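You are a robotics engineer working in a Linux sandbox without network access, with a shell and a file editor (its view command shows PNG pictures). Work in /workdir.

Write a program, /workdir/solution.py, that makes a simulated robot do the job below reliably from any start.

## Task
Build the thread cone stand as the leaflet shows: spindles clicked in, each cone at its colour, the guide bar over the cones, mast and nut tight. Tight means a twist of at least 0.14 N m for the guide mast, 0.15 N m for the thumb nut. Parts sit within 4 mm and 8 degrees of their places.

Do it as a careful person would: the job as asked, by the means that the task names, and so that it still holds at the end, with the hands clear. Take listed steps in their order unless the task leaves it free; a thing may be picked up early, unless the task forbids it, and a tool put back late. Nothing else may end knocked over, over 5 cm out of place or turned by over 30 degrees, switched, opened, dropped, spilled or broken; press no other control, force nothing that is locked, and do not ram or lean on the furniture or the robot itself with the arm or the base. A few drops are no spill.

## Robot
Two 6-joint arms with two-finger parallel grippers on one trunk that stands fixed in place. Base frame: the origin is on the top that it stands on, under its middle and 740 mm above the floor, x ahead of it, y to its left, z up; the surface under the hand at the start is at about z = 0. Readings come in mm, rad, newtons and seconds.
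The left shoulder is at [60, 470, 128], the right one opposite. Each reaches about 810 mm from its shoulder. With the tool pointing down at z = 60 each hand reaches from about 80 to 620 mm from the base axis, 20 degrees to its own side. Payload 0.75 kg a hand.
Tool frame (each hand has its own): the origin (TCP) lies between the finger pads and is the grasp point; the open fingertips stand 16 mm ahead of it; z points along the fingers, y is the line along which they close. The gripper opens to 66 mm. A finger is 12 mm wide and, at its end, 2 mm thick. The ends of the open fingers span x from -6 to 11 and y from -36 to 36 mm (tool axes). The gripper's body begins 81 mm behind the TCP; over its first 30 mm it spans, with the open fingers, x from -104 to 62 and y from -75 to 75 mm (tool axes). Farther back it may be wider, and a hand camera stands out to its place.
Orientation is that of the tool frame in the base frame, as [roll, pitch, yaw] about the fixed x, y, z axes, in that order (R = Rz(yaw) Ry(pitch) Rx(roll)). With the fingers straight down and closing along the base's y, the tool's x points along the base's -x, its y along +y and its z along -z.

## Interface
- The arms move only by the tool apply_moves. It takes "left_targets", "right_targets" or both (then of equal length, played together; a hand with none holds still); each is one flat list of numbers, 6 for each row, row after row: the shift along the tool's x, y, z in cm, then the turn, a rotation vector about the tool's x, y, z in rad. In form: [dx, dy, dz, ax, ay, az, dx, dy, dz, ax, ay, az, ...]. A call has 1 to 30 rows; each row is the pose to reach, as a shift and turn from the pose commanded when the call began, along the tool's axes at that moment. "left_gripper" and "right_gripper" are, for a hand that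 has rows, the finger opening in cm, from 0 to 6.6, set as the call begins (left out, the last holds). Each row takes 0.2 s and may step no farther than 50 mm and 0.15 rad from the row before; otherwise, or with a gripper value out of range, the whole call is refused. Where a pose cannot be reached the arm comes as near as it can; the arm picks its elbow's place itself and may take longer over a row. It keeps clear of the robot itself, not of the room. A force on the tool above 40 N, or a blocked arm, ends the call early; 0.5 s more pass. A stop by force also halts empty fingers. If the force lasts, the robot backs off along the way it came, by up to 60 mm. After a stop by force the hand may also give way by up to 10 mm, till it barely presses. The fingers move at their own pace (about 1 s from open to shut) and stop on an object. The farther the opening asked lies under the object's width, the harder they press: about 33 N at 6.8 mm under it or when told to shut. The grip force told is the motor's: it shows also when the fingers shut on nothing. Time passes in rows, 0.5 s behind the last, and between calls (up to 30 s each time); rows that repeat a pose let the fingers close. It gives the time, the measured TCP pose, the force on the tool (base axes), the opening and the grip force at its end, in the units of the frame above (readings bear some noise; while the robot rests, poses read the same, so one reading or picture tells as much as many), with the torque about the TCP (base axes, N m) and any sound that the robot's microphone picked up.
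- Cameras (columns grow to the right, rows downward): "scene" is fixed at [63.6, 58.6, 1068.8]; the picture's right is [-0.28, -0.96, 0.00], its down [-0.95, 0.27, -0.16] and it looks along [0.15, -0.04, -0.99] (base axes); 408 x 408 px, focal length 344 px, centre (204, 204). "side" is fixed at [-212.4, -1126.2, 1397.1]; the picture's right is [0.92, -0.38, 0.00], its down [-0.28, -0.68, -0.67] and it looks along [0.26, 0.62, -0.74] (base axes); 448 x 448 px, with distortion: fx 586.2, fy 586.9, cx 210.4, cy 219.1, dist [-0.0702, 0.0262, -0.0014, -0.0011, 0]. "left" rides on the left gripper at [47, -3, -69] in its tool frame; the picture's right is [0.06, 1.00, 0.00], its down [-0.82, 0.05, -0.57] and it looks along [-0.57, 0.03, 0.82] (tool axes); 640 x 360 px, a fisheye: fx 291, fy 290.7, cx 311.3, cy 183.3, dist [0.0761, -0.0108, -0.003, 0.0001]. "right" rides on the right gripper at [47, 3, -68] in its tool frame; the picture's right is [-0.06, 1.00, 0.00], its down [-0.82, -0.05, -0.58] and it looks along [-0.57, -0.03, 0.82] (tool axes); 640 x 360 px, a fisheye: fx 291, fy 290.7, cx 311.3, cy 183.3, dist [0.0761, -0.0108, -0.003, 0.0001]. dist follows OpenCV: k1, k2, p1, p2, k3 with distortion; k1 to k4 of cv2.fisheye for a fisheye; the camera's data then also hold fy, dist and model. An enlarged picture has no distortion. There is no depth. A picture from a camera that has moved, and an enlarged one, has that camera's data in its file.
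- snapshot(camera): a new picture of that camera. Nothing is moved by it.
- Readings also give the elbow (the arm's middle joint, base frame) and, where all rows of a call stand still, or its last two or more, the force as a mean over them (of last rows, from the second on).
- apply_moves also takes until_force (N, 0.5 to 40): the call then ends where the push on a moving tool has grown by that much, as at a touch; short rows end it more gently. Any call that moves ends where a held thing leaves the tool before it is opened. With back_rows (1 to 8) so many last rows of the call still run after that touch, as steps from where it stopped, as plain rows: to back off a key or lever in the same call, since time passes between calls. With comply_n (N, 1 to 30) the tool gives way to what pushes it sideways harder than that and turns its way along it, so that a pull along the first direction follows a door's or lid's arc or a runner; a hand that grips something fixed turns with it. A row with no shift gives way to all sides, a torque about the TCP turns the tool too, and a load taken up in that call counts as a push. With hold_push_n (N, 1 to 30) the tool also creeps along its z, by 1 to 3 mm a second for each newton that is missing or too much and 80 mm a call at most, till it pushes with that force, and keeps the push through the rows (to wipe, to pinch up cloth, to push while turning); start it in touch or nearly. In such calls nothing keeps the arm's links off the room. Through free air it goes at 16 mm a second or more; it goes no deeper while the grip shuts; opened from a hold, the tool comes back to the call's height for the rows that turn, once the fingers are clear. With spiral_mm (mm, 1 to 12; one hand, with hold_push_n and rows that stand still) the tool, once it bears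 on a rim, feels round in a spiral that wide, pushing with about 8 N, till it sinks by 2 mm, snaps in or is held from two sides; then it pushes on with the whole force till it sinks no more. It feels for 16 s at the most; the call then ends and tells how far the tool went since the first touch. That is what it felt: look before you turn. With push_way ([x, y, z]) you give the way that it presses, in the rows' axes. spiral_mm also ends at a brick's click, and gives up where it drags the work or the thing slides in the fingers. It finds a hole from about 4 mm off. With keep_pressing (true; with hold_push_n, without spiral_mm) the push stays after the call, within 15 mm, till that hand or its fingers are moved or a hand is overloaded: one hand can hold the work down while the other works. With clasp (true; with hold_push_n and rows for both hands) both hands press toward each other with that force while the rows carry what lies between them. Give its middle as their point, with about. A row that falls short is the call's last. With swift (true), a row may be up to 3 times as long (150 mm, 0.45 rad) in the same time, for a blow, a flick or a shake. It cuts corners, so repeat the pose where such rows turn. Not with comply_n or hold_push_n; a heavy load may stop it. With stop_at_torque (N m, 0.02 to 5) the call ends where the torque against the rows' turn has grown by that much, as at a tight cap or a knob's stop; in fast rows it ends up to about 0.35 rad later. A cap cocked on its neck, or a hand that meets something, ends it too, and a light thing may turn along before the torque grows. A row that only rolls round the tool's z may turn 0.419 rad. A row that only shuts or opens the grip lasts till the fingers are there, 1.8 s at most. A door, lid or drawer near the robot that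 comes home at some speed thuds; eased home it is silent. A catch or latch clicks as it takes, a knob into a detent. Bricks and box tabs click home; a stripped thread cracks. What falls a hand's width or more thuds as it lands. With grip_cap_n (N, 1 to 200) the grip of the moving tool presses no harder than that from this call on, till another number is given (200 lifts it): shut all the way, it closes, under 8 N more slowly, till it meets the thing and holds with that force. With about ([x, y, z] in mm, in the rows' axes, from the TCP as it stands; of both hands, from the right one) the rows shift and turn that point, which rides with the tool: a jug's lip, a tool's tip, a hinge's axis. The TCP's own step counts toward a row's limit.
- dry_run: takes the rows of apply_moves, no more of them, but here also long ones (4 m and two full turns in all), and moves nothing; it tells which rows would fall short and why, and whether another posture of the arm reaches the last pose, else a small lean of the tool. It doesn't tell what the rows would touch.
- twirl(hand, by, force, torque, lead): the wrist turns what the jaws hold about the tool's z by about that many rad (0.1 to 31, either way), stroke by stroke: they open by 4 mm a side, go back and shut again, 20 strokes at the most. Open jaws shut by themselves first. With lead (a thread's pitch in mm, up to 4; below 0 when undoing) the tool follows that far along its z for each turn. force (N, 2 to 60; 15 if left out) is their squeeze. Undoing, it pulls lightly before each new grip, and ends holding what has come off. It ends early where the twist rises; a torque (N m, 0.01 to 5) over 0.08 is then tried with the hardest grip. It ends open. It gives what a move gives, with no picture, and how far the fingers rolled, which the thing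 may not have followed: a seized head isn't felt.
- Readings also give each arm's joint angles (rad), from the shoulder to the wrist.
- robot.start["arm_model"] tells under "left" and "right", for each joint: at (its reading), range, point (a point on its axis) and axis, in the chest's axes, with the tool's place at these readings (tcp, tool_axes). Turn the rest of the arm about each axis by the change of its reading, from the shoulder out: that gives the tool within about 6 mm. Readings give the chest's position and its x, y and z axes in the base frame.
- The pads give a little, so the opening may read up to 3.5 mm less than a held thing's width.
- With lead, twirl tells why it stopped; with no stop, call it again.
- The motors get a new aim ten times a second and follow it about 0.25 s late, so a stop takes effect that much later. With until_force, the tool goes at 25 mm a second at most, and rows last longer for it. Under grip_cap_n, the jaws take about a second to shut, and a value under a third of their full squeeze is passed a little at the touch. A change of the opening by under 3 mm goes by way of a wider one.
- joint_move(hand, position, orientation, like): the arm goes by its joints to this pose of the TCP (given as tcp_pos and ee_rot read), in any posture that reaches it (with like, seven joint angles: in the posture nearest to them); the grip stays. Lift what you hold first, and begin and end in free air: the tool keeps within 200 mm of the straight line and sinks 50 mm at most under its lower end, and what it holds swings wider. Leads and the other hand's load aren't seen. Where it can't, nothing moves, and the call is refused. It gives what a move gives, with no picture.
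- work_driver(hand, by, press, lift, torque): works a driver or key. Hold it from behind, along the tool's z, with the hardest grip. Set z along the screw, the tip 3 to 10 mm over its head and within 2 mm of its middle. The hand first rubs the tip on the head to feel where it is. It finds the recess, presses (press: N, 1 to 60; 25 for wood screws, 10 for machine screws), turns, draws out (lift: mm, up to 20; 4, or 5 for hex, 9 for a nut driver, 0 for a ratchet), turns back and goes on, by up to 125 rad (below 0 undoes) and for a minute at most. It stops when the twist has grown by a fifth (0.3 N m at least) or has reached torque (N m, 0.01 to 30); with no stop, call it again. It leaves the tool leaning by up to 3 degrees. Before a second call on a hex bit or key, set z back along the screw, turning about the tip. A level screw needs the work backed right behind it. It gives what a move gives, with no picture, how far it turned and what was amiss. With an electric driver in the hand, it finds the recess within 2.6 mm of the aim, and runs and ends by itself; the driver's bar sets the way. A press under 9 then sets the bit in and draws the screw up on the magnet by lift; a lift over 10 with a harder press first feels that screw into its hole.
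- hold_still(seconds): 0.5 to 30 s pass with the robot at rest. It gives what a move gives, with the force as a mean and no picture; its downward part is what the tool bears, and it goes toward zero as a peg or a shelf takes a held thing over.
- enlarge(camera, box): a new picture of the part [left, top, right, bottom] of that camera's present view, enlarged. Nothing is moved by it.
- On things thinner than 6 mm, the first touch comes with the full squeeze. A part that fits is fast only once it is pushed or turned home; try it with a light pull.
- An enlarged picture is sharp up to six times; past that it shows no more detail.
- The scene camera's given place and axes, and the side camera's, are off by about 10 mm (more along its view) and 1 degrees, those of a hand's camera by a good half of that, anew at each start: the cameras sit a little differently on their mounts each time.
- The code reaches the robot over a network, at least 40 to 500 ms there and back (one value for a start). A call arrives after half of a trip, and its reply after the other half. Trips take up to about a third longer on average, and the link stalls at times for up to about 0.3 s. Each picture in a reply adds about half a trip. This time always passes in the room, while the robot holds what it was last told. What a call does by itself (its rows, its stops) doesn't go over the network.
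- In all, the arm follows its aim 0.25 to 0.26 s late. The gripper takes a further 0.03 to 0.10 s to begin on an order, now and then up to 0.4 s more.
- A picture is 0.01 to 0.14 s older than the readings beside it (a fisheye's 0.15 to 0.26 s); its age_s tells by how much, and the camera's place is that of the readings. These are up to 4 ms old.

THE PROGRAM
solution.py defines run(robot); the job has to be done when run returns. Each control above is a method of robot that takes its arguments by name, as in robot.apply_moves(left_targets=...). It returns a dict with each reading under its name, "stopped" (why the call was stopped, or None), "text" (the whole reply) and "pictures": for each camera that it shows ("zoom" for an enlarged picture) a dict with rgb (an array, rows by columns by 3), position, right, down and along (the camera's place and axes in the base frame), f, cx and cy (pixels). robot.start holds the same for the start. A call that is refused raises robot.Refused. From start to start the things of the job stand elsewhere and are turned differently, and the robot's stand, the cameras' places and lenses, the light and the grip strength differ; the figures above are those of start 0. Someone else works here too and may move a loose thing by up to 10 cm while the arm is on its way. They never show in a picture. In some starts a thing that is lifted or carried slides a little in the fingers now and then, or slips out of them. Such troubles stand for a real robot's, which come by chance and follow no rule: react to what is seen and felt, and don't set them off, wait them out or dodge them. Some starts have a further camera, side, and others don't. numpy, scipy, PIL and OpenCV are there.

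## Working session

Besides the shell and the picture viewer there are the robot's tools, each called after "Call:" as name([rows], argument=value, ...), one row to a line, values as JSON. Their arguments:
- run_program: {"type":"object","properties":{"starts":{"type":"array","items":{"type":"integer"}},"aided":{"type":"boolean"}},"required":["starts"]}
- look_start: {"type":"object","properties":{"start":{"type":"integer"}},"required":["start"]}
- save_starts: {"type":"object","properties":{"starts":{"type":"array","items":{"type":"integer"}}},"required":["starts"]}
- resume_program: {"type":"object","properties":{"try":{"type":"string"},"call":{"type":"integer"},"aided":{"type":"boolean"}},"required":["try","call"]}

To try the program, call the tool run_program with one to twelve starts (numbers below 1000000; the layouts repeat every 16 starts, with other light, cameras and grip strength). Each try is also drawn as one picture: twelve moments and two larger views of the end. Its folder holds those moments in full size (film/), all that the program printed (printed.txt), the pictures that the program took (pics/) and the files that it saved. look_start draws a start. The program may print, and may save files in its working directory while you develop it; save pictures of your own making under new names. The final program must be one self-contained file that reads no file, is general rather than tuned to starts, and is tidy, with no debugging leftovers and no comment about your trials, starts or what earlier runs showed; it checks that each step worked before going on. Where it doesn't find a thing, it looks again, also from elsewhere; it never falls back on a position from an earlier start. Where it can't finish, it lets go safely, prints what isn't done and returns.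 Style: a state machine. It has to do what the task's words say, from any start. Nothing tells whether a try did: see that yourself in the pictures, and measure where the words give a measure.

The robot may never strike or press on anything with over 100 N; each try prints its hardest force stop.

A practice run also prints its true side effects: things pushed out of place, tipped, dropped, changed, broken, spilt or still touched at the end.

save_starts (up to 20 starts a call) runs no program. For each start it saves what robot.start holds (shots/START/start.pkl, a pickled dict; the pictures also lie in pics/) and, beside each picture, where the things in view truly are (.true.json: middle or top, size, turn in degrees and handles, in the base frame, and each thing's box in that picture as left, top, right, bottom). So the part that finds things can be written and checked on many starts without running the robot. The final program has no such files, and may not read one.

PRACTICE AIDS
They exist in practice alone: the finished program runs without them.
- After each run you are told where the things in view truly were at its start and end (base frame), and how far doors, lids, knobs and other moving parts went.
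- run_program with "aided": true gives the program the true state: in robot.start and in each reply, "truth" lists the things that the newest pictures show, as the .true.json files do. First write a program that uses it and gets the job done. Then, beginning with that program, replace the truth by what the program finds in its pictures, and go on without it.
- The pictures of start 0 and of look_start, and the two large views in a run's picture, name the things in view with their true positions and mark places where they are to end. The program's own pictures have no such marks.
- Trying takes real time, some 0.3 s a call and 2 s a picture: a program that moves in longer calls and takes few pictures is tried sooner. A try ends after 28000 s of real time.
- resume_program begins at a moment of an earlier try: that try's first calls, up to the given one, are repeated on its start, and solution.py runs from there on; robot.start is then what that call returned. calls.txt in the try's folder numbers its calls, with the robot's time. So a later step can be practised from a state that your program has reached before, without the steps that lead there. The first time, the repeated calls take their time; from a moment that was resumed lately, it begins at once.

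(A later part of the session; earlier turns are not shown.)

```bash
cd /workdir; cat src/i_hand.py
```

```text
# ---------------------------------------------------------------- looking, taking, placing and screwing

class Hand(Arm):
    """An arm at work. While it has a part, hold is that part's pose in the tool's frame."""

    PARKED = np.array([0.86, -0.5, 1.92, 0.0, 1.74, 0.0])
    TOUR = [(-50, 60, 270, 0, 0, 0), (-40, 40, 180, -70, 15, 110), (-30, 30, 170, -20, 42, 120),
            (-40, 50, 170, 60, 20, 90), (-30, 60, 180, -30, 35, 180), (-10, 40, 180, -120, 35, 60)]
    HOVER = 22.0
    STROKE = 2.8
    TIGHT = 0.2

    def __init__(self, link, side, layout):
        super().__init__(link, side)
        self.layout = layout
        self.mirror = 1 if side == "left" else -1
        self.home = self.PARKED * [self.mirror, 1, 1, 1, 1, 1]
        self.part = self.grasp = self.hold = None

    # ---- seeing

    def aimed(self, view):
        view.T = self.tool @ self.calibration.mount()
        view.hand = (self.tool, self.width)
        return view

    def look(self):
        """Takes a picture, and finds from the edges of base and mat where the hand truly is."""
        self.correction = np.eye(4)
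        view = self.aimed(self.link.picture(self.side))
        information = self.layout.locate(view, self.calibration.doubt(self.q))
        if information is not None:
            self.calibration.learn(self.q, view.T, information)
            self.correction = view.T @ inverse(self.calibration.camera(self.q))
        return self.aimed(view)

    def calibrate(self):
        """Looks at the base from several sides, with the fingers now open and now half shut."""
        shots = []
        for x, y, z, yaw, lean, side in self.TOUR:
            yaw, lean, side = np.radians([self.mirror * yaw, lean, self.mirror * side])
            R = about(2, side) @ about(1, lean) @ about(2, yaw - side) @ DOWN
            shifts = np.array(sorted(grid(span(40, 20) - 20, self.mirror * np.arange(0, 200, 20), [0, 40, 80]), key=length))
            stops = pose(R, self.layout.base[:3, 3] + (x, self.mirror * y, z) + shifts)
            free = np.isfinite(self.mover(66).rate(stops[:, None], 30.0))
            if free.any():
                opening = (66, 30)[len(shots) % 2]
                self.travel(stops[free.argmax()], opening)
                shots.append((self.look(), opening))
        if len(self.calibration.sightings) < 3:
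            raise Trouble(f"the {self.side} camera does not find the base")
        fit_mount(self.calibration, shots)

    def zoom(self, points):
        """An enlarged picture of the points."""
        size = self.lens.size
        uv = np.clip(self.aimed(self.lens).project(points), 0, size)
        side = np.clip(np.ptp(uv, axis=0).max() + 36, 80, size[1])
        low = np.clip((uv.max(0) + uv.min(0) - side) / 2, 0, size - side)
        return self.aimed(self.link.picture(self.side, [*low, *(low + side)]))

    def covers(self, but):
        held = [(self.part.shape, self.held)] if self.part not in (None, but) else []
        return self.layout.solids(but, self.part) + held

    def examine(self, part, T, spread, points=None):
        """The part's pose from an enlarged picture, or None if it does not show near T."""
        view = self.zoom(carry(T, part.shape.hull if points is None else points))
        view.covers = self.covers(part)
        for widening in (1, 3):
            found, score, _ = fit_shape(part.shape, T, spread * widening, [view])
            if score > part.kind.likeness:
                return found
        return None

    @property
    def held(self):
        return self.tool @ self.hold

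    def check_hold(self, slide=1.0):
        """Measures how the part sits in the fingers."""
        if self.width < max(self.grasp.width - 7, 2.0):
            raise Trouble(f"the {self.part} is not in the fingers")
        x, y, z = self.tool[:3, :3].T
        spread = freedom(self.held, carry(self.tool, self.grasp.pad), [slide * x, 0.4 * y, slide * z],
                         [0.008 * x, 0.008 * z, slide * y / self.part.shape.reach])
        found = self.examine(self.part, self.held, spread)
        if found is None:
            raise Trouble(f"the {self.part} does not show in the fingers")
        self.hold = inverse(self.tool) @ found

    # ---- moving

    def mover(self, opening=0.0):
        load = placed(self.hold, self.part.shape.balls()) if self.part else None
        return Mover(self, self.layout.blocks(self.part), max(opening, self.width), load)

    def travel(self, T, opening=None):
        self.correction = np.eye(4)
        self.go(self.posture(T), opening)

    def go(self, q, opening=None):
        if not self.command_known:
            self.renew_command()
        self.mover(opening or 0.0).go(q, opening)

    def withdraw(self):
        """From the start, with nothing seen yet: up and in, then round to the side."""
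        self.renew_command()
        mover = Mover(self, [], 66)
        high = mover.raised(self.q, max(290 - self.tool[2, 3], 0), 60)
        corners = [self.q, high, np.r_[high[0], self.home[1:]], self.home]
        self.follow(np.concatenate([mover.between(a, b, 35) for a, b in zip(corners, corners[1:])]))

    def park(self):
        if np.abs(self.q - self.home).max() > 0.1:
            self.correction = np.eye(4)
            self.go(self.home)

    def settle(self, T, point, tolerance=0.8):
        """Steers a point of the tool to where it lies at the pose T, sideways more closely than in height."""
        for _ in range(4):
            miss = carry(T, point) - carry(self.tool, point)
            if miss[2] < -2.5:
                self.sink(point, -miss[2])
            elif miss[2] > 2.5:
                self.glide(T, 4)
            elif length(miss[:2]) > tolerance:
                self.steer(point, miss[:2])

    def reach_in(self, T, pad):
        """The last stretch to a grasp."""
        if self.mover().clearance(self.line(T, 6)).min() < -0.5:
            raise Trouble("something is in the way of the fingers")
        self.glide(backed(T, 12.0), 11)
        self.glide(T, 5)
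        self.settle(T, pad)

    def release(self, opening):
        """Opens the fingers and draws them back."""
        self.fingers(opening)
        self.part = None
        self.glide(backed(self.tool, BACK_OFF), 9)

    # ---- taking and placing

    def pick(self, transfer):
        part, grasp = transfer.part, transfer.grasp
        self.travel(backed(part.T @ transfer.grip, BACK_OFF), grasp.opening)
        self.look()
        expected, part.T = part.T, self.examine(part, part.T, part.shape.wobble(part.T, part.doubt))
        if part.T is None:
            raise Trouble(f"the {part} is not where it was")
        part.doubt = 1.5
        if part.shape.apart(part.T, expected) > 12:
            raise Trouble(f"the {part} has shifted")
        self.reach_in(part.T @ transfer.grip, grasp.pad)
        planned = inverse(transfer.grip)
        self.hold = nudged(planned, difference(inverse(self.tool) @ part.T, planned) * [1, 0, 1, 0, 1, 0])
        self.part, self.grasp, part.seat = part, grasp, None
        self.fingers(0)
        if abs(self.width - grasp.width + 2.5) > 5:
            raise Trouble(f"the fingers did not close on the {part}")
        self.glide(shifted(self.tool, self.layout.lift(part) * UP), 5, free=False)
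        self.check_hold(1.5)

    def tool_for(self, goal, rises, wind=0.0):
        """The best pose of the tool that puts the held part at the goal; wind favours a wound-back wrist."""
        tools = goal @ self.part.shape.turns @ inverse(self.hold)
        runs = np.stack([tools, backed(tools, BACK_OFF)] + [shifted(tools, rise * UP) for rise in rises], 1)
        cost = Mover(self, self.layout.blocks(self.part), self.grasp.opening).rate(runs, -0.5) + wind * self.posture(tools)[:, 5]
        if not np.isfinite(cost.min()):
            raise Trouble(f"the {self.part} cannot be placed as it is held")
        return tools[cost.argmin()]

    def peek(self, tool, point):
        """A pose near the given one from which the held part does not hide the point."""
        marks = point + np.r_[3.5 * ring(6), [-6 * UP]]
        mover = self.mover()
        for shift in sorted(grid(span(36, 9), span(36, 9), [0, 12]), key=length):
            T = shifted(tool, shift)
            camera = T @ self.calibration.mount()
            local = inverse(T @ self.hold)
            hidden = self.part.shape.hides(carry(local, camera[:3, 3]), carry(local, marks), 1.0)
            hidden |= fingers_hide(T, self.width, camera[:3, 3], marks)
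            if not hidden.any() and self.lens.inside(self.lens.project(marks, camera), 10).all():
                if np.isfinite(mover.rate(np.array([[T, tool]]), 8.0)[0]):
                    return T
        return tool

    def find_mouth(self, seat):
        """Where the part's foot is to meet the stand; the top of a spindle or of the mast is measured."""
        mouth, guide = self.layout.seat_pose(seat, seat.kind.entry), self.layout.guide(seat)
        if guide:
            height = guide.shape.height
            spread = freedom(guide.T, guide.T[:3, 3], turns=np.eye(3)[:2] * 0.8 / height)
            found = self.examine(guide, guide.T, spread, grid(span(8, 8), span(8, 8), [height - 16, height + 4]))
            if found is not None:
                mouth[:2, 3] = carry(found, height * UP)[:2]
        return mouth

    def feed(self, mouth, kind):
        """Centres the part's foot over the mouth and lowers it in. False if it stays on the rim."""
        foot = self.hold[:3, 3]
        for _ in range(7):
            miss, arc = (mouth - self.held)[:3, 3], self.levers(foot)[:, 1]
            aside = miss[:2] - miss[2] * arc[:2] / arc[2]
            if miss[2] > -1.2:
                self.glide(shifted(self.tool, np.r_[aside, miss[2] + 6]), 4)
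            elif length(aside) > kind.play / 4:
                self.steer(foot, aside)
            else:
                break
        for beyond in (kind.depth + 1.5, 5.5):
            self.sink(foot, max((self.held - mouth)[2, 3], 0) + beyond)
            if (mouth - self.held)[2, 3] > kind.depth:
                return True
        return False

    def turn_at(self, T):
        """The held part's turn about the z of T, as far as that turn does not matter."""
        yaw = yaw_of(inverse(T) @ self.held)
        return np.pi * round(yaw / np.pi) if isinstance(self.part.shape, Slab) else yaw

    def lower(self, goal):
        """Slides the held part straight down to the goal's level and on till it rests."""
        drop = (self.held - goal)[2, 3] - 2
        if drop > 3:
            self.glide(shifted(self.tool, -drop * UP), 5, free=False)
        for _ in range(4):
            if self.sink(self.hold[:3, 3], 3.5) < 1.5:
                break

    def enter(self, seat):
        """Brings the held part into its seat's mouth."""
        layout, kind = self.layout, seat.kind
        drop = kind.entry - kind.rest
        tool = self.tool_for(layout.seat_pose(seat), [drop / 2, drop + self.HOVER], 4.0 * (kind.name == "nut"))
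        hover = shifted(tool, (drop + self.HOVER) * UP)
        if kind.guide:
            hover = self.peek(hover, layout.seat_pose(seat, kind.entry)[:3, 3])
        self.travel(hover)
        for aside in np.r_[np.zeros((2, 3)), 1.5 * ring(5)]:
            self.look()
            self.check_hold()
            mouth = shifted(self.find_mouth(seat), aside)
            over = mouth @ pose(about(2, self.turn_at(mouth))) @ inverse(self.hold)
            self.glide(shifted(over, 14 * UP))
            self.glide(shifted(over, 5 * UP), 4)
            if self.feed(mouth, kind):
                return
            self.glide(shifted(self.tool, 10 * UP), 5, free=False)
            self.glide(hover)
        raise Trouble(f"the {self.part} does not go onto its seat")

    def set_down(self, goal):
        """Puts the held part on the mat at the goal."""
        self.travel(shifted(self.tool_for(goal, [30]), 30 * UP))
        self.look()
        self.check_hold()
        T = goal @ pose(about(2, self.turn_at(goal))) @ inverse(self.hold)
        self.glide(shifted(T, 5 * UP), 7)
        self.lower(goal)
        self.part.T, self.part.doubt = self.held, 2.0
        self.release(self.grasp.opening)

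    # ---- screwing

    def twist(self):
        return -float(self.read("ft_torque") @ self.tool[:3, 2])

    def stroke(self):
        """One clockwise stroke with what the fingers hold. Gives the twist at which it came to a stop, or 0."""
        while not self.spin(self.STROKE, 0.22, stop_at_torque=0.1):
            twists = []
            while len(twists) < 12 and self.command[5] < self.STROKE + 0.15:
                self.spin(self.command[5] + 0.05)
                twists.append(self.twist())
                if len(twists) > 3 and not 0.1 < np.mean(twists[-4:]) < 0.4:
                    break
            if len(twists) > 3 and np.mean(twists[-6:]) > 0.1:
                return np.mean(twists[-6:])
            if self.command[5] > self.STROKE - 0.2:
                break
        return 0.0

    def screw(self, part, T):
        """Turns the part, stroke by stroke, from the tool's pose T till it is tight."""
        grasp = part.kind.turning
        self.travel(backed(T, 35), grasp.opening)
        self.look()
        self.reach_in(T, grasp.pad)
        for _ in range(16):
            self.fingers(0)
            if abs(self.width - grasp.width + 2) > 4:
                raise Trouble(f"the fingers did not close on the {part}")
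            twist = self.stroke()
            self.fingers(grasp.opening)
            if twist > self.TIGHT:
                part.T = self.layout.seat_pose(part.seat)
                return self.glide(backed(self.tool, 35), 8)
            self.spin(-self.STROKE)
            self.settle(pose(T[:3, :3] @ about(2, yaw_of(inverse(T) @ self.tool)), T[:3, 3]), grasp.pad)
        raise Trouble(f"the {part} does not get tight")

    def start_thread(self):
        self.stroke()

    def clicked(self):
        return [sound for sound in self.link.heard if sound in ("snap", "pop")][-1:] == ["snap"]

    def click(self):
        """Pushes the held spindle till it is heard to snap in."""
        for push in (4, 5.5, 7, 8):
            if not self.clicked():
                self.sink(self.hold[:3, 3], push)
        if not self.clicked():
            raise Trouble("the spindle does not click in")
```

```bash
cd /workdir; cat src/j_survey.py src/k_job.py; cat dev/dj.py dev/tl.py dev/ts.py
```

```text
# ---------------------------------------------------------------- finding things

TABLE = ((-20, 600), (-620, 600))


def scene_view(link):
    """A sharp picture of the table, pieced together from enlarged parts of the scene camera's view."""
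    view = link.picture("scene")
    points = grid(*(np.arange(*limits, 20) for limits in TABLE), [0, 90])
    uv = view.project(points)
    uv = uv[view.inside(uv)]
    zoom, low = 1.05 / view.scale(points.mean(0)), uv.min(0)
    counts = np.ceil(np.ptp(uv, axis=0) / view.size * zoom - 0.2)
    side = np.ceil((np.ptp(uv, axis=0) / counts).max()) + 3
    corners = np.clip(low + grid(*map(np.arange, counts)) * (side - 3), 0, view.size - side).round()
    coarse = cv2.resize(view.rgb, None, fx=zoom, fy=zoom, interpolation=cv2.INTER_CUBIC).clip(0, 255)
    view.rgb, view.size = coarse.copy(), np.array(coarse.shape[1::-1])
    view.focal, view.centre = view.focal * zoom, view.centre * zoom
    for corner in corners:
        if ((uv > corner) & (uv < corner + side)).all(1).sum() > 12:
            tile = link.picture("scene", [*corner, *(corner + side)])
            scale = view.focal / tile.focal
            warp = np.c_[np.diag(scale), view.centre - scale * tile.centre]
            sharp = cv2.warpAffine(tile.rgb, warp, coarse.shape[1::-1], flags=cv2.INTER_CUBIC, borderMode=cv2.BORDER_REPLICATE)
            inside = cv2.warpAffine(np.ones(tile.rgb.shape[:2], np.float32), warp, coarse.shape[1::-1]) > 0.99
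            view.rgb[inside] = (sharp[inside] * np.median((coarse[inside] + 1) / (sharp[inside].clip(0) + 1), 0)).clip(0, 255)
    return view


def colour_misfit(seen, wanted):
    """How unlike logarithmic colours are to a wanted one; brightness counts less than hue."""
    off = seen - np.log(np.asarray(wanted) + 10)
    brightness = off.mean(-1)
    return np.hypot(length(off - brightness[..., None]) / 0.12, brightness / 0.45)


class Finder:
    """Finds things in one located view."""

    def __init__(self, layout, view):
        self.layout, self.view = layout, view
        smooth = cv2.GaussianBlur(view.rgb, (0, 0), 1.0)
        self.colours = np.log(smooth * np.exp(np.log(BASE_COLOUR) - layout.base_colour(view)) + 10).astype(np.float32)
        self.scale = view.scale(view.on_level(view.centre, 0.0))
        small = cv2.resize(smooth, None, fx=0.25 / self.scale, fy=0.25 / self.scale, interpolation=cv2.INTER_AREA).astype(np.uint8)
        ground = cv2.resize(cv2.medianBlur(small, 37), smooth.shape[1::-1]).astype(np.float32)
        self.odd = np.minimum(length(np.log(smooth + 20) - np.log(ground + 20)) / 0.25, 1)
        spots = grid(*(np.arange(*limits, 3) for limits in TABLE), [0])
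        spots = spots[view.inside(view.project(spots), -20) & (unit(spots - view.eye) @ view.T[:3, 2] > 0.5)]
        self.spots = spots[gaps(layout.fixtures(), np.c_[spots + 10 * UP, np.full(len(spots), 3.0)][:, None]) > 0]

    def colour(self, points):
        return np.median(sample(self.colours, self.view.project(points)), -2)

    def unexplained(self):
        """What stands out from its ground and belongs to nothing that is known."""
        odd = self.odd.copy()
        for shape, T in self.view.covers:
            uv = self.view.project(carry(T, shape.hull))
            if shape is not BASE and (carry(inverse(self.view.T), carry(T, shape.hull))[:, 2] > 10).all():
                cv2.fillConvexPoly(odd, cv2.convexHull(uv.round().astype(np.int32)), 0)
        return odd

    def guesses(self, shape, colour, stances):
        """Poses at which the shape's outline and colour show, the likeliest first."""
        view, evidence = self.view, self.unexplained()
        if colour is not None:
            evidence *= np.clip(2 - colour_misfit(self.colours, colour), 0, 1).astype(np.float32)
        size = int(np.clip(1.5 * shape.radius_at(0.0) * self.scale, 5, 40))
        nearby, filled, guesses = cv2.blur(evidence, (size, size)), [], []
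        for poses, spots in stances:
            spots = spots[sample(nearby, view.project(spots + carry(poses[0], shape.middle))) > 0.12]
            filled += [(T, spots, sample(evidence, view.project(spots[:, None] + carry(T, shape.body))).mean(1)) for T in poses]
        least = max(0.2, 0.35 * max(share.max(initial=0) for _, _, share in filled))
        for T, spots, share in filled:
            kept = np.argsort(-share)[:min((share > least).sum(), 30000 // len(filled))]
            spots, share = spots[kept], share[kept]
            cell = np.unique(np.floor(spots[:, :2] / (0.2 * view.eye[2])), axis=0, return_inverse=True)[1].ravel()
            for k in np.unique(cell):
                poses = shifted(T, spots[cell == k])
                sighting = Sighting(shape, shifted(T, spots[cell == k].mean(0)), view, whole=True)
                merit = sighting.likeness(poses, 2.0) / max(sighting.weights.sum(), 1) + 0.15 * share[cell == k]
                for _ in range(4):
                    best = merit.argmax()
                    guesses.append((merit[best], poses[best]))
                    merit[length(poses[:, :3, 3] - poses[best, :3, 3]) < shape.radius] = -1
        return [T for merit, T in sorted(guesses, key=lambda guess: -guess[0]) if merit > 0.3]

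    def fit(self, shape, colour, T):
        """The pose near T that suits the picture best, and its score."""
        T, score, _ = fit_shape(shape, T, shape.wobble(T, 2.5, 0.05), [self.view], 300)
        if colour is not None:
            score -= 0.25 * max(colour_misfit(self.colour(carry(T, shape.body)), colour) - 1, 0)
        return score, T

    def find(self, shape, colour, stances, count=1):
        """Up to count poses of a shape that do not overlap, with their scores."""
        self.view.covers = self.layout.solids()
        tried, fits, found = [], [], []
        for T in self.guesses(shape, colour, stances):
            middle = carry(T, shape.middle)
            near = sum(length(middle - other) < max(shape.radius, 15) for other in tried)
            if near < 3 and len(tried) < 4 + 4 * count:
                tried.append(middle)
                fits.append(self.fit(shape, colour, T))
        for score, T in sorted(fits, key=lambda fit: -fit[0]):
            if all(length(carry(T, shape.middle) - carry(other, shape.middle)) > 1.6 * shape.radius for _, other in found):
                found.append((score, T))
        return found

    def stances(self, shape, tilts):
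        """Ways for a shape to rest, each a pose over the origin and the spots to which it may be shifted."""
        spots = self.spots + np.outer(self.layout.level(self.spots), UP)
        stances = []
        for tilt in np.radians(tilts):
            if 0 < tilt < 1:
                local = carry(inverse(self.layout.mat), self.spots)
                for azimuth in np.arange(4) * np.pi / 2:
                    outward = about(2, azimuth)[:2, 0]
                    at_edge = np.abs(local[:, :2] @ outward - MAT_HALF @ np.abs(outward) - 7) < 12
                    stances.append(([shape.resting(0, 0, 0, azimuth + yaw_of(self.layout.mat), tilt)], self.spots[at_edge]))
            else:
                count = 1 if np.sin(tilt) < 0.1 and isinstance(shape, Round) else int(2 * np.pi * shape.reach / 10)
                stances.append(([shape.resting(0, 0, 0, 2 * np.pi * k / count, tilt) for k in range(count)], spots))
        return stances


# ---------------------------------------------------------------- the state machine

class Job:
    """Each state is a method that does its work and returns the next state."""

    def __init__(self, robot):
        self.link, self.layout = Link(robot), Layout()
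        self.hands = [Hand(self.link, side, self.layout) for side in ("left", "right")]
        self.layout.shoulders = [hand.linkage.shoulder for hand in self.hands]
        self.planner = Planner(self.layout, self.hands)
        self.transfer = self.seat = None
        self.troubles = 0

    def run(self, state):
        while state:
            try:
                state = state()
            except Trouble as trouble:
                print(f"{state.__name__}: {trouble}")
                self.troubles += 1
                state = self.recover

    def use(self, hand):
        """Only one arm is over the table at a time."""
        for other in self.hands:
            if other is not hand:
                other.park()
        return hand

    def begin(self):
        for hand in self.hands:
            hand.withdraw()
        return self.survey

    def calibrate(self):
        for hand in self.hands:
            if hand.calibration.mount_sighting is None:
                self.use(hand).calibrate()
        return self.choose

    def choose(self):
        seats = [seat for seat in self.layout.seats if not seat.done]
        if not seats:
            return self.finish
        self.seat = seats[0]
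        if self.seat.part:
            return self.fasten
        kind = self.seat.kind
        loose = [part for part in self.layout.parts if part.kind is kind and not part.seat and part.T is not None]
        self.transfer = self.planner.next_transfer([seat for seat in seats if seat.kind is kind], loose)
        return self.pick

    def pick(self):
        self.use(self.transfer.hand).pick(self.transfer)
        return self.place if self.transfer.seat else self.set_down

    def set_down(self):
        self.transfer.hand.set_down(self.transfer.goal)
        return self.choose

    def place(self):
        hand, part, seat = self.transfer.hand, self.transfer.part, self.transfer.seat
        self.link.heard.clear()
        hand.enter(seat)
        hand.lower(self.layout.seat_pose(seat, seat.kind.landing))
        if seat.kind.name == "spindle":
            hand.click()
        if seat.kind.name == "nut":
            hand.start_thread()
        part.T, part.seat, seat.part, self.seat = hand.held, seat, part, seat
        hand.release(self.transfer.grasp.opening)
        return self.inspect

    def inspect(self):
        hand, seat = self.transfer.hand, self.seat
        part = seat.part
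        hand.look()
        part.T = hand.examine(part, part.T, part.shape.wobble(part.T, 1.5))
        if part.T is None:
            raise Trouble(f"the {part} does not show on its seat")
        seat.done = seat.kind.name not in ("mast", "nut")
        return self.choose

    def fasten(self):
        hand, T = self.planner.screwing(self.seat)
        self.use(hand).screw(self.seat.part, T)
        self.seat.done = True
        return self.choose

    def recover(self):
        return None

    def finish(self):
        self.use(None)
        return None


def run(robot):
    job = Job(robot)
    job.run(job.begin)


import pickle, sys, time, traceback
np.set_printoptions(linewidth=220,precision=1,suppress=True)
LOG=[]; STATE=['']; NOTES=open('notes.txt','a')
class Counter:
    def __init__(s,robot,n=0): s.__dict__.update(_r=robot,n=n,start=robot.start,Refused=robot.Refused,truth=robot.start.get('truth'))
    def __getattr__(s,name):
        f=getattr(s._r,name)
        def g(**k):
            s.n+=1; r=f(**k)
            if r.get('truth'): s.truth=r['truth']
            new={k:v for k,v in r.items() if not k.startswith(('left','right','chest')) and k not in('time_s','text','pictures','truth','stopped')}
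            if r.get('heard') or r.get('stopped'): note('  reply',name,r.get('heard'),(r.get('stopped') or '')[:75])
            return r
        return g
def note(*a):
    print(f'[{JOB.link.robot.n if JOB else 0}]',*a,file=NOTES,flush=True)
JOB=None
def _name(shape): return next((k for k,o in globals().items() if o is shape),None)
_picture=Link.picture
def picture(self,camera,box=None):
    v=_picture(self,camera,box); v.n=self.robot.n; v.file=f"{v.n:03d}_{camera if box is None else 'zoom'}.png"; v.state=STATE[0]; v.fits=[]; v.camera=camera
    v.q={h.side:h.q for h in JOB.hands}.get(camera); flush(); LOG.append(v); return v
Link.picture=picture
def flush():
    for i,v in enumerate(LOG[:-8]):
        if not isinstance(v,dict): LOG[i]=slim(v)
def slim(v):
    if isinstance(v,dict): return v
    d={k:x for k,x in v.__dict__.items() if k not in('rgb','cache')}; d['covers']=[(_name(s),T) for s,T in v.covers]; return d
_fit_shape=fit_shape
def fit_shape(shape,prior,spread,views,*a,**k):
    r=_fit_shape(shape,prior,spread,views,*a,**k); d=difference(r[0],prior)
    if hasattr(views[0],'fits'): views[0].fits.append((_name(shape),prior,spread,r[0],r[1]))
    if STATE[0] not in('survey','search'):
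        rel=inverse(JOB.layout.base)@r[0]
        note('  fit',_name(shape),'%.2f'%r[1],'moved',d[:3],np.degrees(d[3:]),'at',rel[:3,3],np.degrees(rel[:2,2]),'sd',length(r[2][:3]).round(2).tolist())
    return r
_fit_edges=Bench.fit_edges
def fit_edges(self,view,doubt,*a,**k):
    T=view.T; r=_fit_edges(self,view,doubt,*a,**k); d=difference(view.T,T); view.edges=r[2:]; view.predicted=T
    note('  look',r[2:],d[:3],np.degrees(d[3:]),'sd %.1f'%np.sqrt(np.diag(doubt)[:3].max()),'base',r[1][:2,3],'%.2f'%np.degrees(yaw_of(r[1]))); return r
Bench.fit_edges=fit_edges
TRACE=[]
def tracing(name):
    f=getattr(Arm,name)
    def g(self,*a,**k):
        r=f(self,*a,**k); p=carry(inverse(JOB.layout.base),self.held[:3,3] if self.part else self.tool[:3,3]); TRACE.append(f"{name[:2]}{p[0]:.1f},{p[1]:.1f},{p[2]:.1f}"+(f"(F{self.force[2]:.0f})" if name=='sink' else '')); return r
    setattr(Arm,name,g)
for _n in('steer','sink','glide'): tracing(_n)
_twist=Hand.twist
def twist(self):
    r=_twist(self); TRACE.append('%.2f:%.2f'%(self.q[5],r)); return r
Hand.twist=twist
def traced(cls,name):
    f=getattr(cls,name)
    def g(self,*a,**k):
        del TRACE[:-1]
        try: r=f(self,*a,**k)
        except Trouble: note(' ',name,'FAILED',*TRACE); raise
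        note(' ',name,r if r is not None else '',*TRACE,'tw %.2f'%_twist(self) if name=='stroke' else ''); return r
    setattr(cls,name,g)
for _n in('feed','lower','click','settle','stroke'): traced(Hand,_n)
_fingers=Arm.fingers
def fingers(self,opening,*a,**k):
    _fingers(self,opening,*a,**k)
    if opening==0: note('  shut',self.width,self.read('finger_force'))
Arm.fingers=fingers
def checkpoint(job,state):
    G=globals(); named={id(v):k for k,v in G.items() if (isinstance(v,type) and v.__module__==View.__module__) or (k.isupper() and k!='JOB' and type(v).__module__==View.__module__)}
    for k,v in KINDS.items():
        named[id(v)]='@kind:'+k
    class P(pickle.Pickler):
        def persistent_id(s,o):
            if o is job.link.robot: return '@robot'
            if o is job.layout.pictures: return '@pictures'
            if isinstance(o,np.ndarray) and o.ndim==3 and o.shape[0]>300 and o.dtype==np.float32: return '@none'
            if isinstance(o,dict) and 'pictures' in o and o is job.link.readings: return '@readings'
            return named.get(id(o))
    for h in job.hands: h.newest=(None,None)
    with open(f'ck_{job.link.robot.n}.pkl','wb') as f: pickle.dump((job.link.robot.n,state.__name__,{k:v for k,v in job.link.readings.items() if k!='pictures'}),f); P(f).dump(job)
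def restore(path,robot):
    with open(path,'rb') as f:
        n,state,readings=pickle.load(f); c=Counter(robot,n)
        class U(pickle.Unpickler):
            def persistent_load(s,k):
                return c if k=='@robot' else None if k=='@none' else readings if k=='@readings' else Bench().pictures if k=='@pictures' else KINDS[k[6:]] if k.startswith('@kind:') else globals()[k]
        job=U(f).load()
    return job,getattr(job,state)
def tru(name,cam='scene'):
    return [(t['centre'],t.get('tilt'),t['yaw']) for t in JOB.link.robot.snapshot(camera=cam).get('truth',[]) if name in t['name']]
RESUME=None; UNTIL=None
def run(robot):
    global JOB
    if RESUME: JOB,state=restore('/workdir/runs/'+RESUME,robot)
    else: JOB=Job(Counter(robot)); state=JOB.begin
    t0=time.time()
    def wrap(name):
        f=getattr(Job,name)
        def g(self):
            STATE[0]=name; checkpoint(self,g); t=self.transfer
            if UNTIL and UNTIL(self,name): return None
            note(name.upper(),'t=%.0f'%self.link.readings['time_s'],'real %.0f'%(time.time()-t0),f"{t.hand.side} {t.part} -> {t.seat} h={t.grasp.height} lean={np.degrees(t.grasp.lean):.0f}" if name=='pick' else '')
            try: return f(self)
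            except Trouble as e: note('TROUBLE',e); raise
        g.__name__=name; setattr(Job,name,g)
    for name in('begin','survey','search','calibrate','choose','pick','set_down','place','inspect','fasten','recover','finish','give_up','review'):
        if hasattr(Job,name): wrap(name)
    try: JOB.run(getattr(JOB,state.__name__))
    finally:
        pickle.dump([slim(v) for v in LOG],open('views.pkl','wb'))
        print('calls',JOB.link.robot.n,'real %.0f'%(time.time()-t0),'done',sum(s.done for s in JOB.layout.seats),'troubles',JOB.troubles)

NAMES={'guide mast':'mast','steel spindle':'spindle','cone adapter':'adapter','overlocker cone':'cone','thread guide bar':'bar','thumb nut':'nut'}
def truth_layout(layout,things,az=None):
    s=np.array([t['centre'] for t in things if t['name']=='steel spindle']); bx=s[:,0].mean()+60; by=s[:,1].min()-217
    layout.base=flat_pose(bx,by,0); layout.mat=flat_pose(bx+34.8,by-.1,0); layout.rack=flat_pose(bx-60,by+284.5,0,9); layout.rests=flat_pose(bx+135,by-10,0,10)
    layout.clutter=[post(bx+156,by+508,100,64)]
    free=list(layout.parts)
    for t in things:
        if t['name'] not in NAMES: continue
        p=[p for p in free if p.kind.name==NAMES[t['name']]][0]; free.remove(p); c=np.array(t['centre'],float); tilt=np.radians(t['tilt'])
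        a=np.pi if p.kind.name=='adapter' and c[0]<bx-90 else np.pi/2 if p.kind.name=='adapter' else (az or 0)
        R=about(2,a)@about(1,tilt) if tilt else np.eye(3)
        p.T=pose(R,c-R@p.shape.middle)
    layout.list_seats(dict(zip(SEATS,THREAD_COLOURS)))
    return free

def survey(self):
    layout=self.layout; things=self.link.robot.start['truth']; truth_layout(layout,things)
    cones=[p for p in layout.parts if p.kind.name=='cone']; v=self.link.picture('scene'); self.layout.search_base
    s,T=layout.search_base(v,layout.base,40,span(.04,.02)); v.T=layout.base@inverse(T)@v.T
    cols=[np.log(np.median(sample(v.rgb,v.project(carry(p.T,grid(span(8,4),span(8,4),[25,45])))),0)+10) for p in cones]
    from scipy.optimize import linear_sum_assignment
    C=length(np.array(cols)[:,None]-np.log(np.array(list(THREAD_COLOURS.values()))*.85+10)); i,j=linear_sum_assignment(C)
    for a,b in zip(i,j): cones[a].colour=list(THREAD_COLOURS)[b]
    return self.calibrate
Job.survey=survey
```

```bash
cd /workdir; cat dev/core.py dev/s1.py dev/s3.py dev/s4.py dev/s5.py dev/vw.py dev/y3.py; ls runs | tr '\n' ' '; ls runs/024_start16
```

```text
import glob,pickle,sys
for _f in sorted(glob.glob('/workdir/src/*.py')): exec(compile(open(_f).read(),_f,'exec'))
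np.set_printoptions(linewidth=200,precision=2,suppress=True)
def bgr(v): return np.ascontiguousarray(np.clip(v.rgb if hasattr(v,'rgb') else v,0,255).astype(np.uint8)[:,:,::-1])
def montage(ims,n,name='/workdir/tmp/a.png',size=None):
    if size: ims=[cv2.resize(i,size,interpolation=cv2.INTER_AREA if i.shape[1]>size[0] else cv2.INTER_CUBIC) for i in ims]
    H=max(i.shape[0] for i in ims);W=max(i.shape[1] for i in ims)
    ims=[cv2.copyMakeBorder(i,0,H-i.shape[0],0,W-i.shape[1],cv2.BORDER_CONSTANT) for i in ims]
    ims+=[np.zeros_like(ims[0])]*(-len(ims)%n)
    cv2.imwrite(name,np.vstack([np.hstack(ims[i:i+n]) for i in range(0,len(ims),n)]))
def dots(im,uv,col=(0,0,255),r=1):
    for u in np.reshape(uv,(-1,2)):
        if np.abs(u).max()<5000: cv2.circle(im,(int(round(u[0]*4)),int(round(u[1]*4))),r*4,col,-1,cv2.LINE_AA,2)
def load(run,name='log.pkl'):
    D=pickle.load(open(f'/workdir/runs/{run}/{name}','rb'))
    for e in D['log']:
        if 'view' in e:
            v=View.__new__(View); v.__dict__.update(e['view']); v.rgb=v.rgb.astype(np.float32); e['v']=v; v.hand=v.__dict__.get('hand'); v.covers=v.__dict__.get('covers',[])
    return D

def overlay(v,shape,T,gain=1.2):
    im=cv2.convertScaleAbs(bgr(v),alpha=gain); s=Sighting(shape,T,v)
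    if len(s.points)==0: return im
    uv=v.project(carry(T,s.points)); px,cl=s.measure(T,.4)
    for u,a,c,p in zip(uv,s.along,cl,px):
        ok=c>.3 and length(u-p)<max(1,.2*s.scale)
        cv2.line(im,tuple(((u-3*a)*16).astype(int)),tuple(((u+3*a)*16).astype(int)),(0,255,0) if ok else (0,0,255),1,cv2.LINE_AA,4)
    return im
from core import *
def scene(n):
    f=glob.glob(f'/workdir/runs/*_start{n}/scene.pkl')[0]; D=pickle.load(open(f,'rb'))
    v=View.__new__(View); v.__dict__.update(D['view']); v.rgb=v.rgb.astype(np.float32); v.cache={}
    return v,D
ALL=sorted(int(f.split('_start')[1].split('/')[0]) for f in glob.glob('/workdir/runs/*/scene.pkl'))
if __name__=='__main__':
    ims=[]
    for n in ALL:
        v,D=scene(n); im=v.from_above(pose(p=(0,0,9)),np.arange(620,-40,-1.),np.arange(600,-620,-1.))[0]; im=bgr(im); cv2.putText(im,str(n),(10,40),0,1.3,(0,255,255),2); ims.append(im); print(n,v.size)
    montage(ims[:6],2,'/workdir/tmp/a.png',(900,487)); montage(ims[6:],2,'/workdir/tmp/b.png',(900,487))
    print(D['truth'][0])
from s1 import *
import time
exec(open('tl.py').read())
def lock(L,view):
    score,L.base=L.search_base(view,flat_pose(300,0,0),200,span(np.pi,0.04))
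    ok=L.fit_marks(view,np.r_[[20.0]*3,[0.02]*3])
    r=L.fit_edges(view,np.diag(np.r_[[15.0]*3,[0.02]*3]**2))
    s2,L.mat=L.search_mat(view)
    m0=inverse(L.base)@L.mat
    _,L.base,nb,nm=L.fit_edges(view,np.diag(np.r_[[15.0]*3,[0.02]*3]**2),4.0,(7,7,4,2.5))
    m=inverse(L.base)@L.mat
    return score,s2,m0[:2,3],np.degrees(yaw_of(m0)).round(2),nb,nm,m[:2,3]
def truth(D,L):
    K=Layout(); truth_layout(K,D['start_truth']+[t for t in D['truth'] if t['name'] in NAMES and not any(length(np.subtract(t['centre'],s['centre']))<5 for s in D['start_truth'])])
    return K,L.base@inverse(K.base)
if __name__=='__main__':
  for n in list(map(int,sys.argv[1:])) or ALL:
    v,D=scene(n); L=Layout(); r=lock(L,v); K,W=truth(D,L); L.shoulders=[np.array([60,s*470,128]) for s in(1,-1)]; L.clutter=[post(*carry(L.base,[156,508,0])[:2],100,64)]
    print('\n',n,*np.round(r[:2],2),*r[2:]); F=Finder(L,v)
    for name,shape,colour,tilts,cnt in [('cone',CONE,.74*np.array(c),(0,95.9),1) for c in THREAD_COLOURS.values()]+[('rack',RACK,(160,131,80),(0,),1),('bar',BAR,(198,194,167),(0,),1),('mast',MAST,None,(0,),1),('adapter',ADAPTER,(150,147,124),(0,23),4),('nut',NUT,(44,44,38),(0,),1)]:
        t=time.time(); st=F.stances(shape,tilts)
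        if name=='bar': st=[(shifted(np.array(T),10*UP),s) for T,s in st]
        found=F.find(shape,colour,st,cnt); out=[]
        for k,(s,T) in enumerate(found[:cnt+1]):
            Ts=[W@K.rack] if name=='rack' else [W@p.T for p in K.parts if p.kind.name==name and p.T is not None]
            U=min(Ts,key=lambda U:length(carry(U,shape.middle)-carry(T,shape.middle))); d=length(carry(U,shape.middle)-carry(T,shape.middle))
            out.append(('| ' if k==cnt else '')+f"{s:.2f}(%.0f,%.0f)"%(d,np.degrees(tilt_of(T)-tilt_of(U))))
            if k<cnt:
                if name=='rack': L.rack=T
                else: [p for p in L.parts if p.kind.name==name and p.T is None][0].T=T
        print(' ',name[:3],'%.0fs'%(time.time()-t),*out,end='')
from s3 import *
def crop(v,shape,T,txt):
    c=v.project(carry(T,shape.middle)); h=int(max(45,shape.reach*1.1*v.scale(T[:3,3])))
    w=View.__new__(View); w.__dict__.update(v.__dict__); k=300/(2*h); w.cache={}
    M=np.array([[k,0,150-k*c[0]],[0,k,150-k*c[1]]]); im=cv2.warpAffine(bgr(v),M,(300,300),flags=cv2.INTER_CUBIC); im=cv2.convertScaleAbs(im,alpha=1.2)
    s=Sighting(shape,T,v)
    if len(s.points):
        uv=v.project(carry(T,s.points)); px,cl=s.measure(T,.3)
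        for u,c_,p in zip(uv,cl,px): dots(im,M@np.r_[u,1],(0,255,0) if c_>.3 and length(u-p)<1 else (0,0,255))
    cv2.putText(im,txt,(3,14),0,.5,(0,255,255),1); return im
if __name__=='__main__':
  ims=[]
  for n,name in [(16,'adapter'),(30,'nut'),(30,'adapter'),(29,'bar'),(16,'cone'),(21,'nut')]:
    v,D=scene(n); L=Layout(); r=lock(L,v); K,W=truth(D,L); L.shoulders=[np.array([60,s*470,128]) for s in(1,-1)]; L.clutter=[post(*carry(L.base,[156,508,0])[:2],100,64)]
    for p,k in zip(L.parts,K.parts):
        if k.kind.name!=name and k.T is not None: p.T=W@k.T
    L.rack=W@K.rack; F=Finder(L,v)
    shape,colour,tilts,cnt={'cone':(CONE,(31,31,27),(0,95.9),1),'bar':(BAR,(198,194,167),(0,),1),'adapter':(ADAPTER,(150,147,124),(0,23),4),'nut':(NUT,(44,44,38),(0,),1)}[name]
    st=F.stances(shape,tilts)
    if name=='bar': st=[(shifted(np.array(T),10*UP),s) for T,s in st]
    found=F.find(shape,colour,st,cnt)
    for s,T in found[max(cnt-2,0):cnt+2]: ims.append(crop(v,shape,T,f'{n} {name} {s:.2f}'))
  montage(ims,6)
from s3 import *
rows=[]
def fit(self,shape,colour,T):
    T,score,_=fit_shape(shape,T,shape.wobble(T,2.5,.05),[self.view],300); v=self.view
    s=Sighting(shape,T,v); w=Sighting(shape,T,v,whole=True)
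    like=s.likeness(T[None],.8)[0]/w.weights.sum() if len(s.points) else 0
    uv=v.project(carry(T,shape.body)); odd=sample(self.odd,uv).mean(); cm=colour_misfit(self.colour(carry(T,shape.body)),colour) if colour is not None else 0
    pc=np.clip(2-colour_misfit(sample(self.colours,uv),colour),0,1).mean() if colour is not None else 1
    Ts=CUR['Ts']; d=min(length(carry(U,shape.middle)-carry(T,shape.middle))+30*abs(tilt_of(U)-tilt_of(T)) for U in Ts)
    rows.append((CUR['n'],CUR['name'],d,np.degrees(tilt_of(T)),score,like,s.weights.sum()/w.weights.sum(),odd,cm,pc,w.weights.sum()))
    return score+like-.25*max(cm-1,0),T
Finder.fit=fit; CUR={}
for n in map(int,sys.argv[2:]):
    v,D=scene(n); L=Layout(); r=lock(L,v); K,W=truth(D,L); L.shoulders=[np.array([60,s*470,128]) for s in(1,-1)]; L.clutter=[post(*carry(L.base,[156,508,0])[:2],100,64)]
    F=Finder(L,v)
    for name,shape,colour,tilts,cnt in [('cone',CONE,.74*np.array(c),(0,95.9),1) for c in THREAD_COLOURS.values()]+[('rack',RACK,(160,131,80),(0,),1),('bar',BAR,(198,194,167),(0,),1),('mast',MAST,None,(0,),1),('adapter',ADAPTER,(150,147,124),(0,23),4),('nut',NUT,(44,44,38),(0,),1),('adapter2',ADAPTER,(150,147,124),(105.3,180),0),('nut2',NUT,(44,44,38),(90,180),0),('spindle2',SPINDLE,None,(90,),0)]:
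        st=F.stances(shape,tilts)
        if name=='bar': st=[(shifted(np.array(T),10*UP),s) for T,s in st]
        if name=='spindle2':
            for p,k in zip(L.parts,K.parts):
                if k.kind.name=='spindle': p.T=W@k.T
        CUR.update(n=n,name=name,Ts=[W@K.rack] if name=='rack' else [W@p.T for p in K.parts if p.kind.name==name.rstrip('2') and p.T is not None])
        found=F.find(shape,colour,st,max(cnt,1))
        for s,T in found[:cnt]:
            if name=='rack': L.rack=T
            else: [p for p in L.parts if p.kind.name==name and p.T is None][0].T=T
pickle.dump(rows,open(f'/workdir/tmp/rows{sys.argv[1]}.pkl','wb'))
from core import *
# vw.py run n1 n2 ... (call numbers or ranges a-b or state regex) : pictures with fits drawn
import re,os
def views(run):
    d=glob.glob(f'/workdir/runs/{run}*')[0]; out=[]
    for e in pickle.load(open(d+'/views.pkl','rb')):
        v=View.__new__(View); v.__dict__.update(e); v.cache={}; v.covers=[(globals()[s],T) for s,T in e['covers']]; out.append(v)
    import json
    files=glob.glob(d+'/pics/*.json'); J=[json.load(open(f)) for f in files]; K=np.array([[*j['position'],j['cx'],j['cy'],j['f']] for j in J]); num=np.array([int(os.path.basename(f).split('_')[0]) for f in files]); last=0
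    for v in out:
        i=(length(K-np.r_[v.told[:3,3],v.centre,v.focal[0]])+1e-5*num+1e3*(num<=last)).argmin(); v.path=files[i][:-4]+'png'; last=num[i]
    return out
def rgb(v):
    v.rgb=cv2.imread(v.path)[:,:,::-1].astype(np.float32); return v
if __name__=='__main__':
    V=views(sys.argv[1]); ims=[]; size=int(os.environ.get('S',420)); n=int(os.environ.get('N',4))
    for a in sys.argv[2:]:
        m=re.fullmatch(r'(\d+)(?:-(\d+))?(z?)',a)
        for v in V:
            if (int(m[1])<=v.n<=int(m[2] or m[1]) and (not m[3] or 'zoom' in v.file)) if m else re.search(a,v.state+' '+v.file+' '+' '.join(f[0] for f in v.fits)):
                rgb(v); im=overlay(v,globals()[v.fits[-1][0]],v.fits[-1][3]) if v.fits else cv2.convertScaleAbs(bgr(v),alpha=1.2)
                im=cv2.resize(im,(size,size*im.shape[0]//im.shape[1]),interpolation=cv2.INTER_AREA); cv2.putText(im,f"{v.n} {v.state} "+' '.join('%.2f'%f[4] for f in v.fits),(5,18),0,.55,(0,255,255),2); ims.append(im)
    montage(ims[:24],n)

def survey(self):
    v=scene_view(self.link); r=self.link.robot.snapshot(camera='scene')
    d={k:x for k,x in v.__dict__.items() if k!='cache'}; d['rgb']=np.clip(v.rgb,0,255).astype(np.uint8)
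    pickle.dump(dict(view=d,truth=r.get('truth'),start_truth=self.link.robot.start.get('truth'),q=[h.q for h in self.hands]),open('scene.pkl','wb'))
    cv2.imwrite('mosaic.png',d['rgb'][:,:,::-1])
    return None
Job.survey=survey
002_start8 003_start1 004_start8 005_start8 006_start10 006_start4 006_start8 007_start26 007_start8 008_start8 009_start4 009_start8 010_start5 011_start4 012_start4 013_start4 014_start4 015_start4 016_start4 017_start4 018_start4 019_start4 020_start4 021_start8 022_start10 022_start4 022_start8 023_start4 024_start16 024_start17 024_start18 024_start19 024_start21 024_start22 024_start23 024_start25 024_start28 024_start29 024_start30 024_start31 calls.txt
ck_0.pkl
ck_4.pkl
film
film.png
mosaic.png
notes.txt
pics
printed.txt
scene.pkl
solution.py
views.pkl
```

View /workdir/start0/pics/000_scene.png

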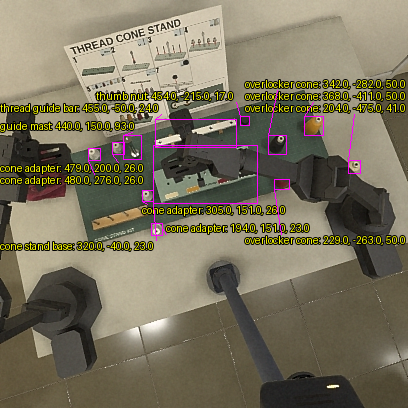

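```bash
cd /workdir/dev; OMP_NUM_THREADS=1 timeout 100 python s1.py | tail -1 | cut -c1-400
```

```text
{'name': 'cone adapter', 'centre': [192.0, 288.0, 22.0], 'size': [34.0, 34.0, 34.0], 'yaw': 99.0, 'tilt': 23, 'foot_top_z': [-1.0, 45.0]}
```

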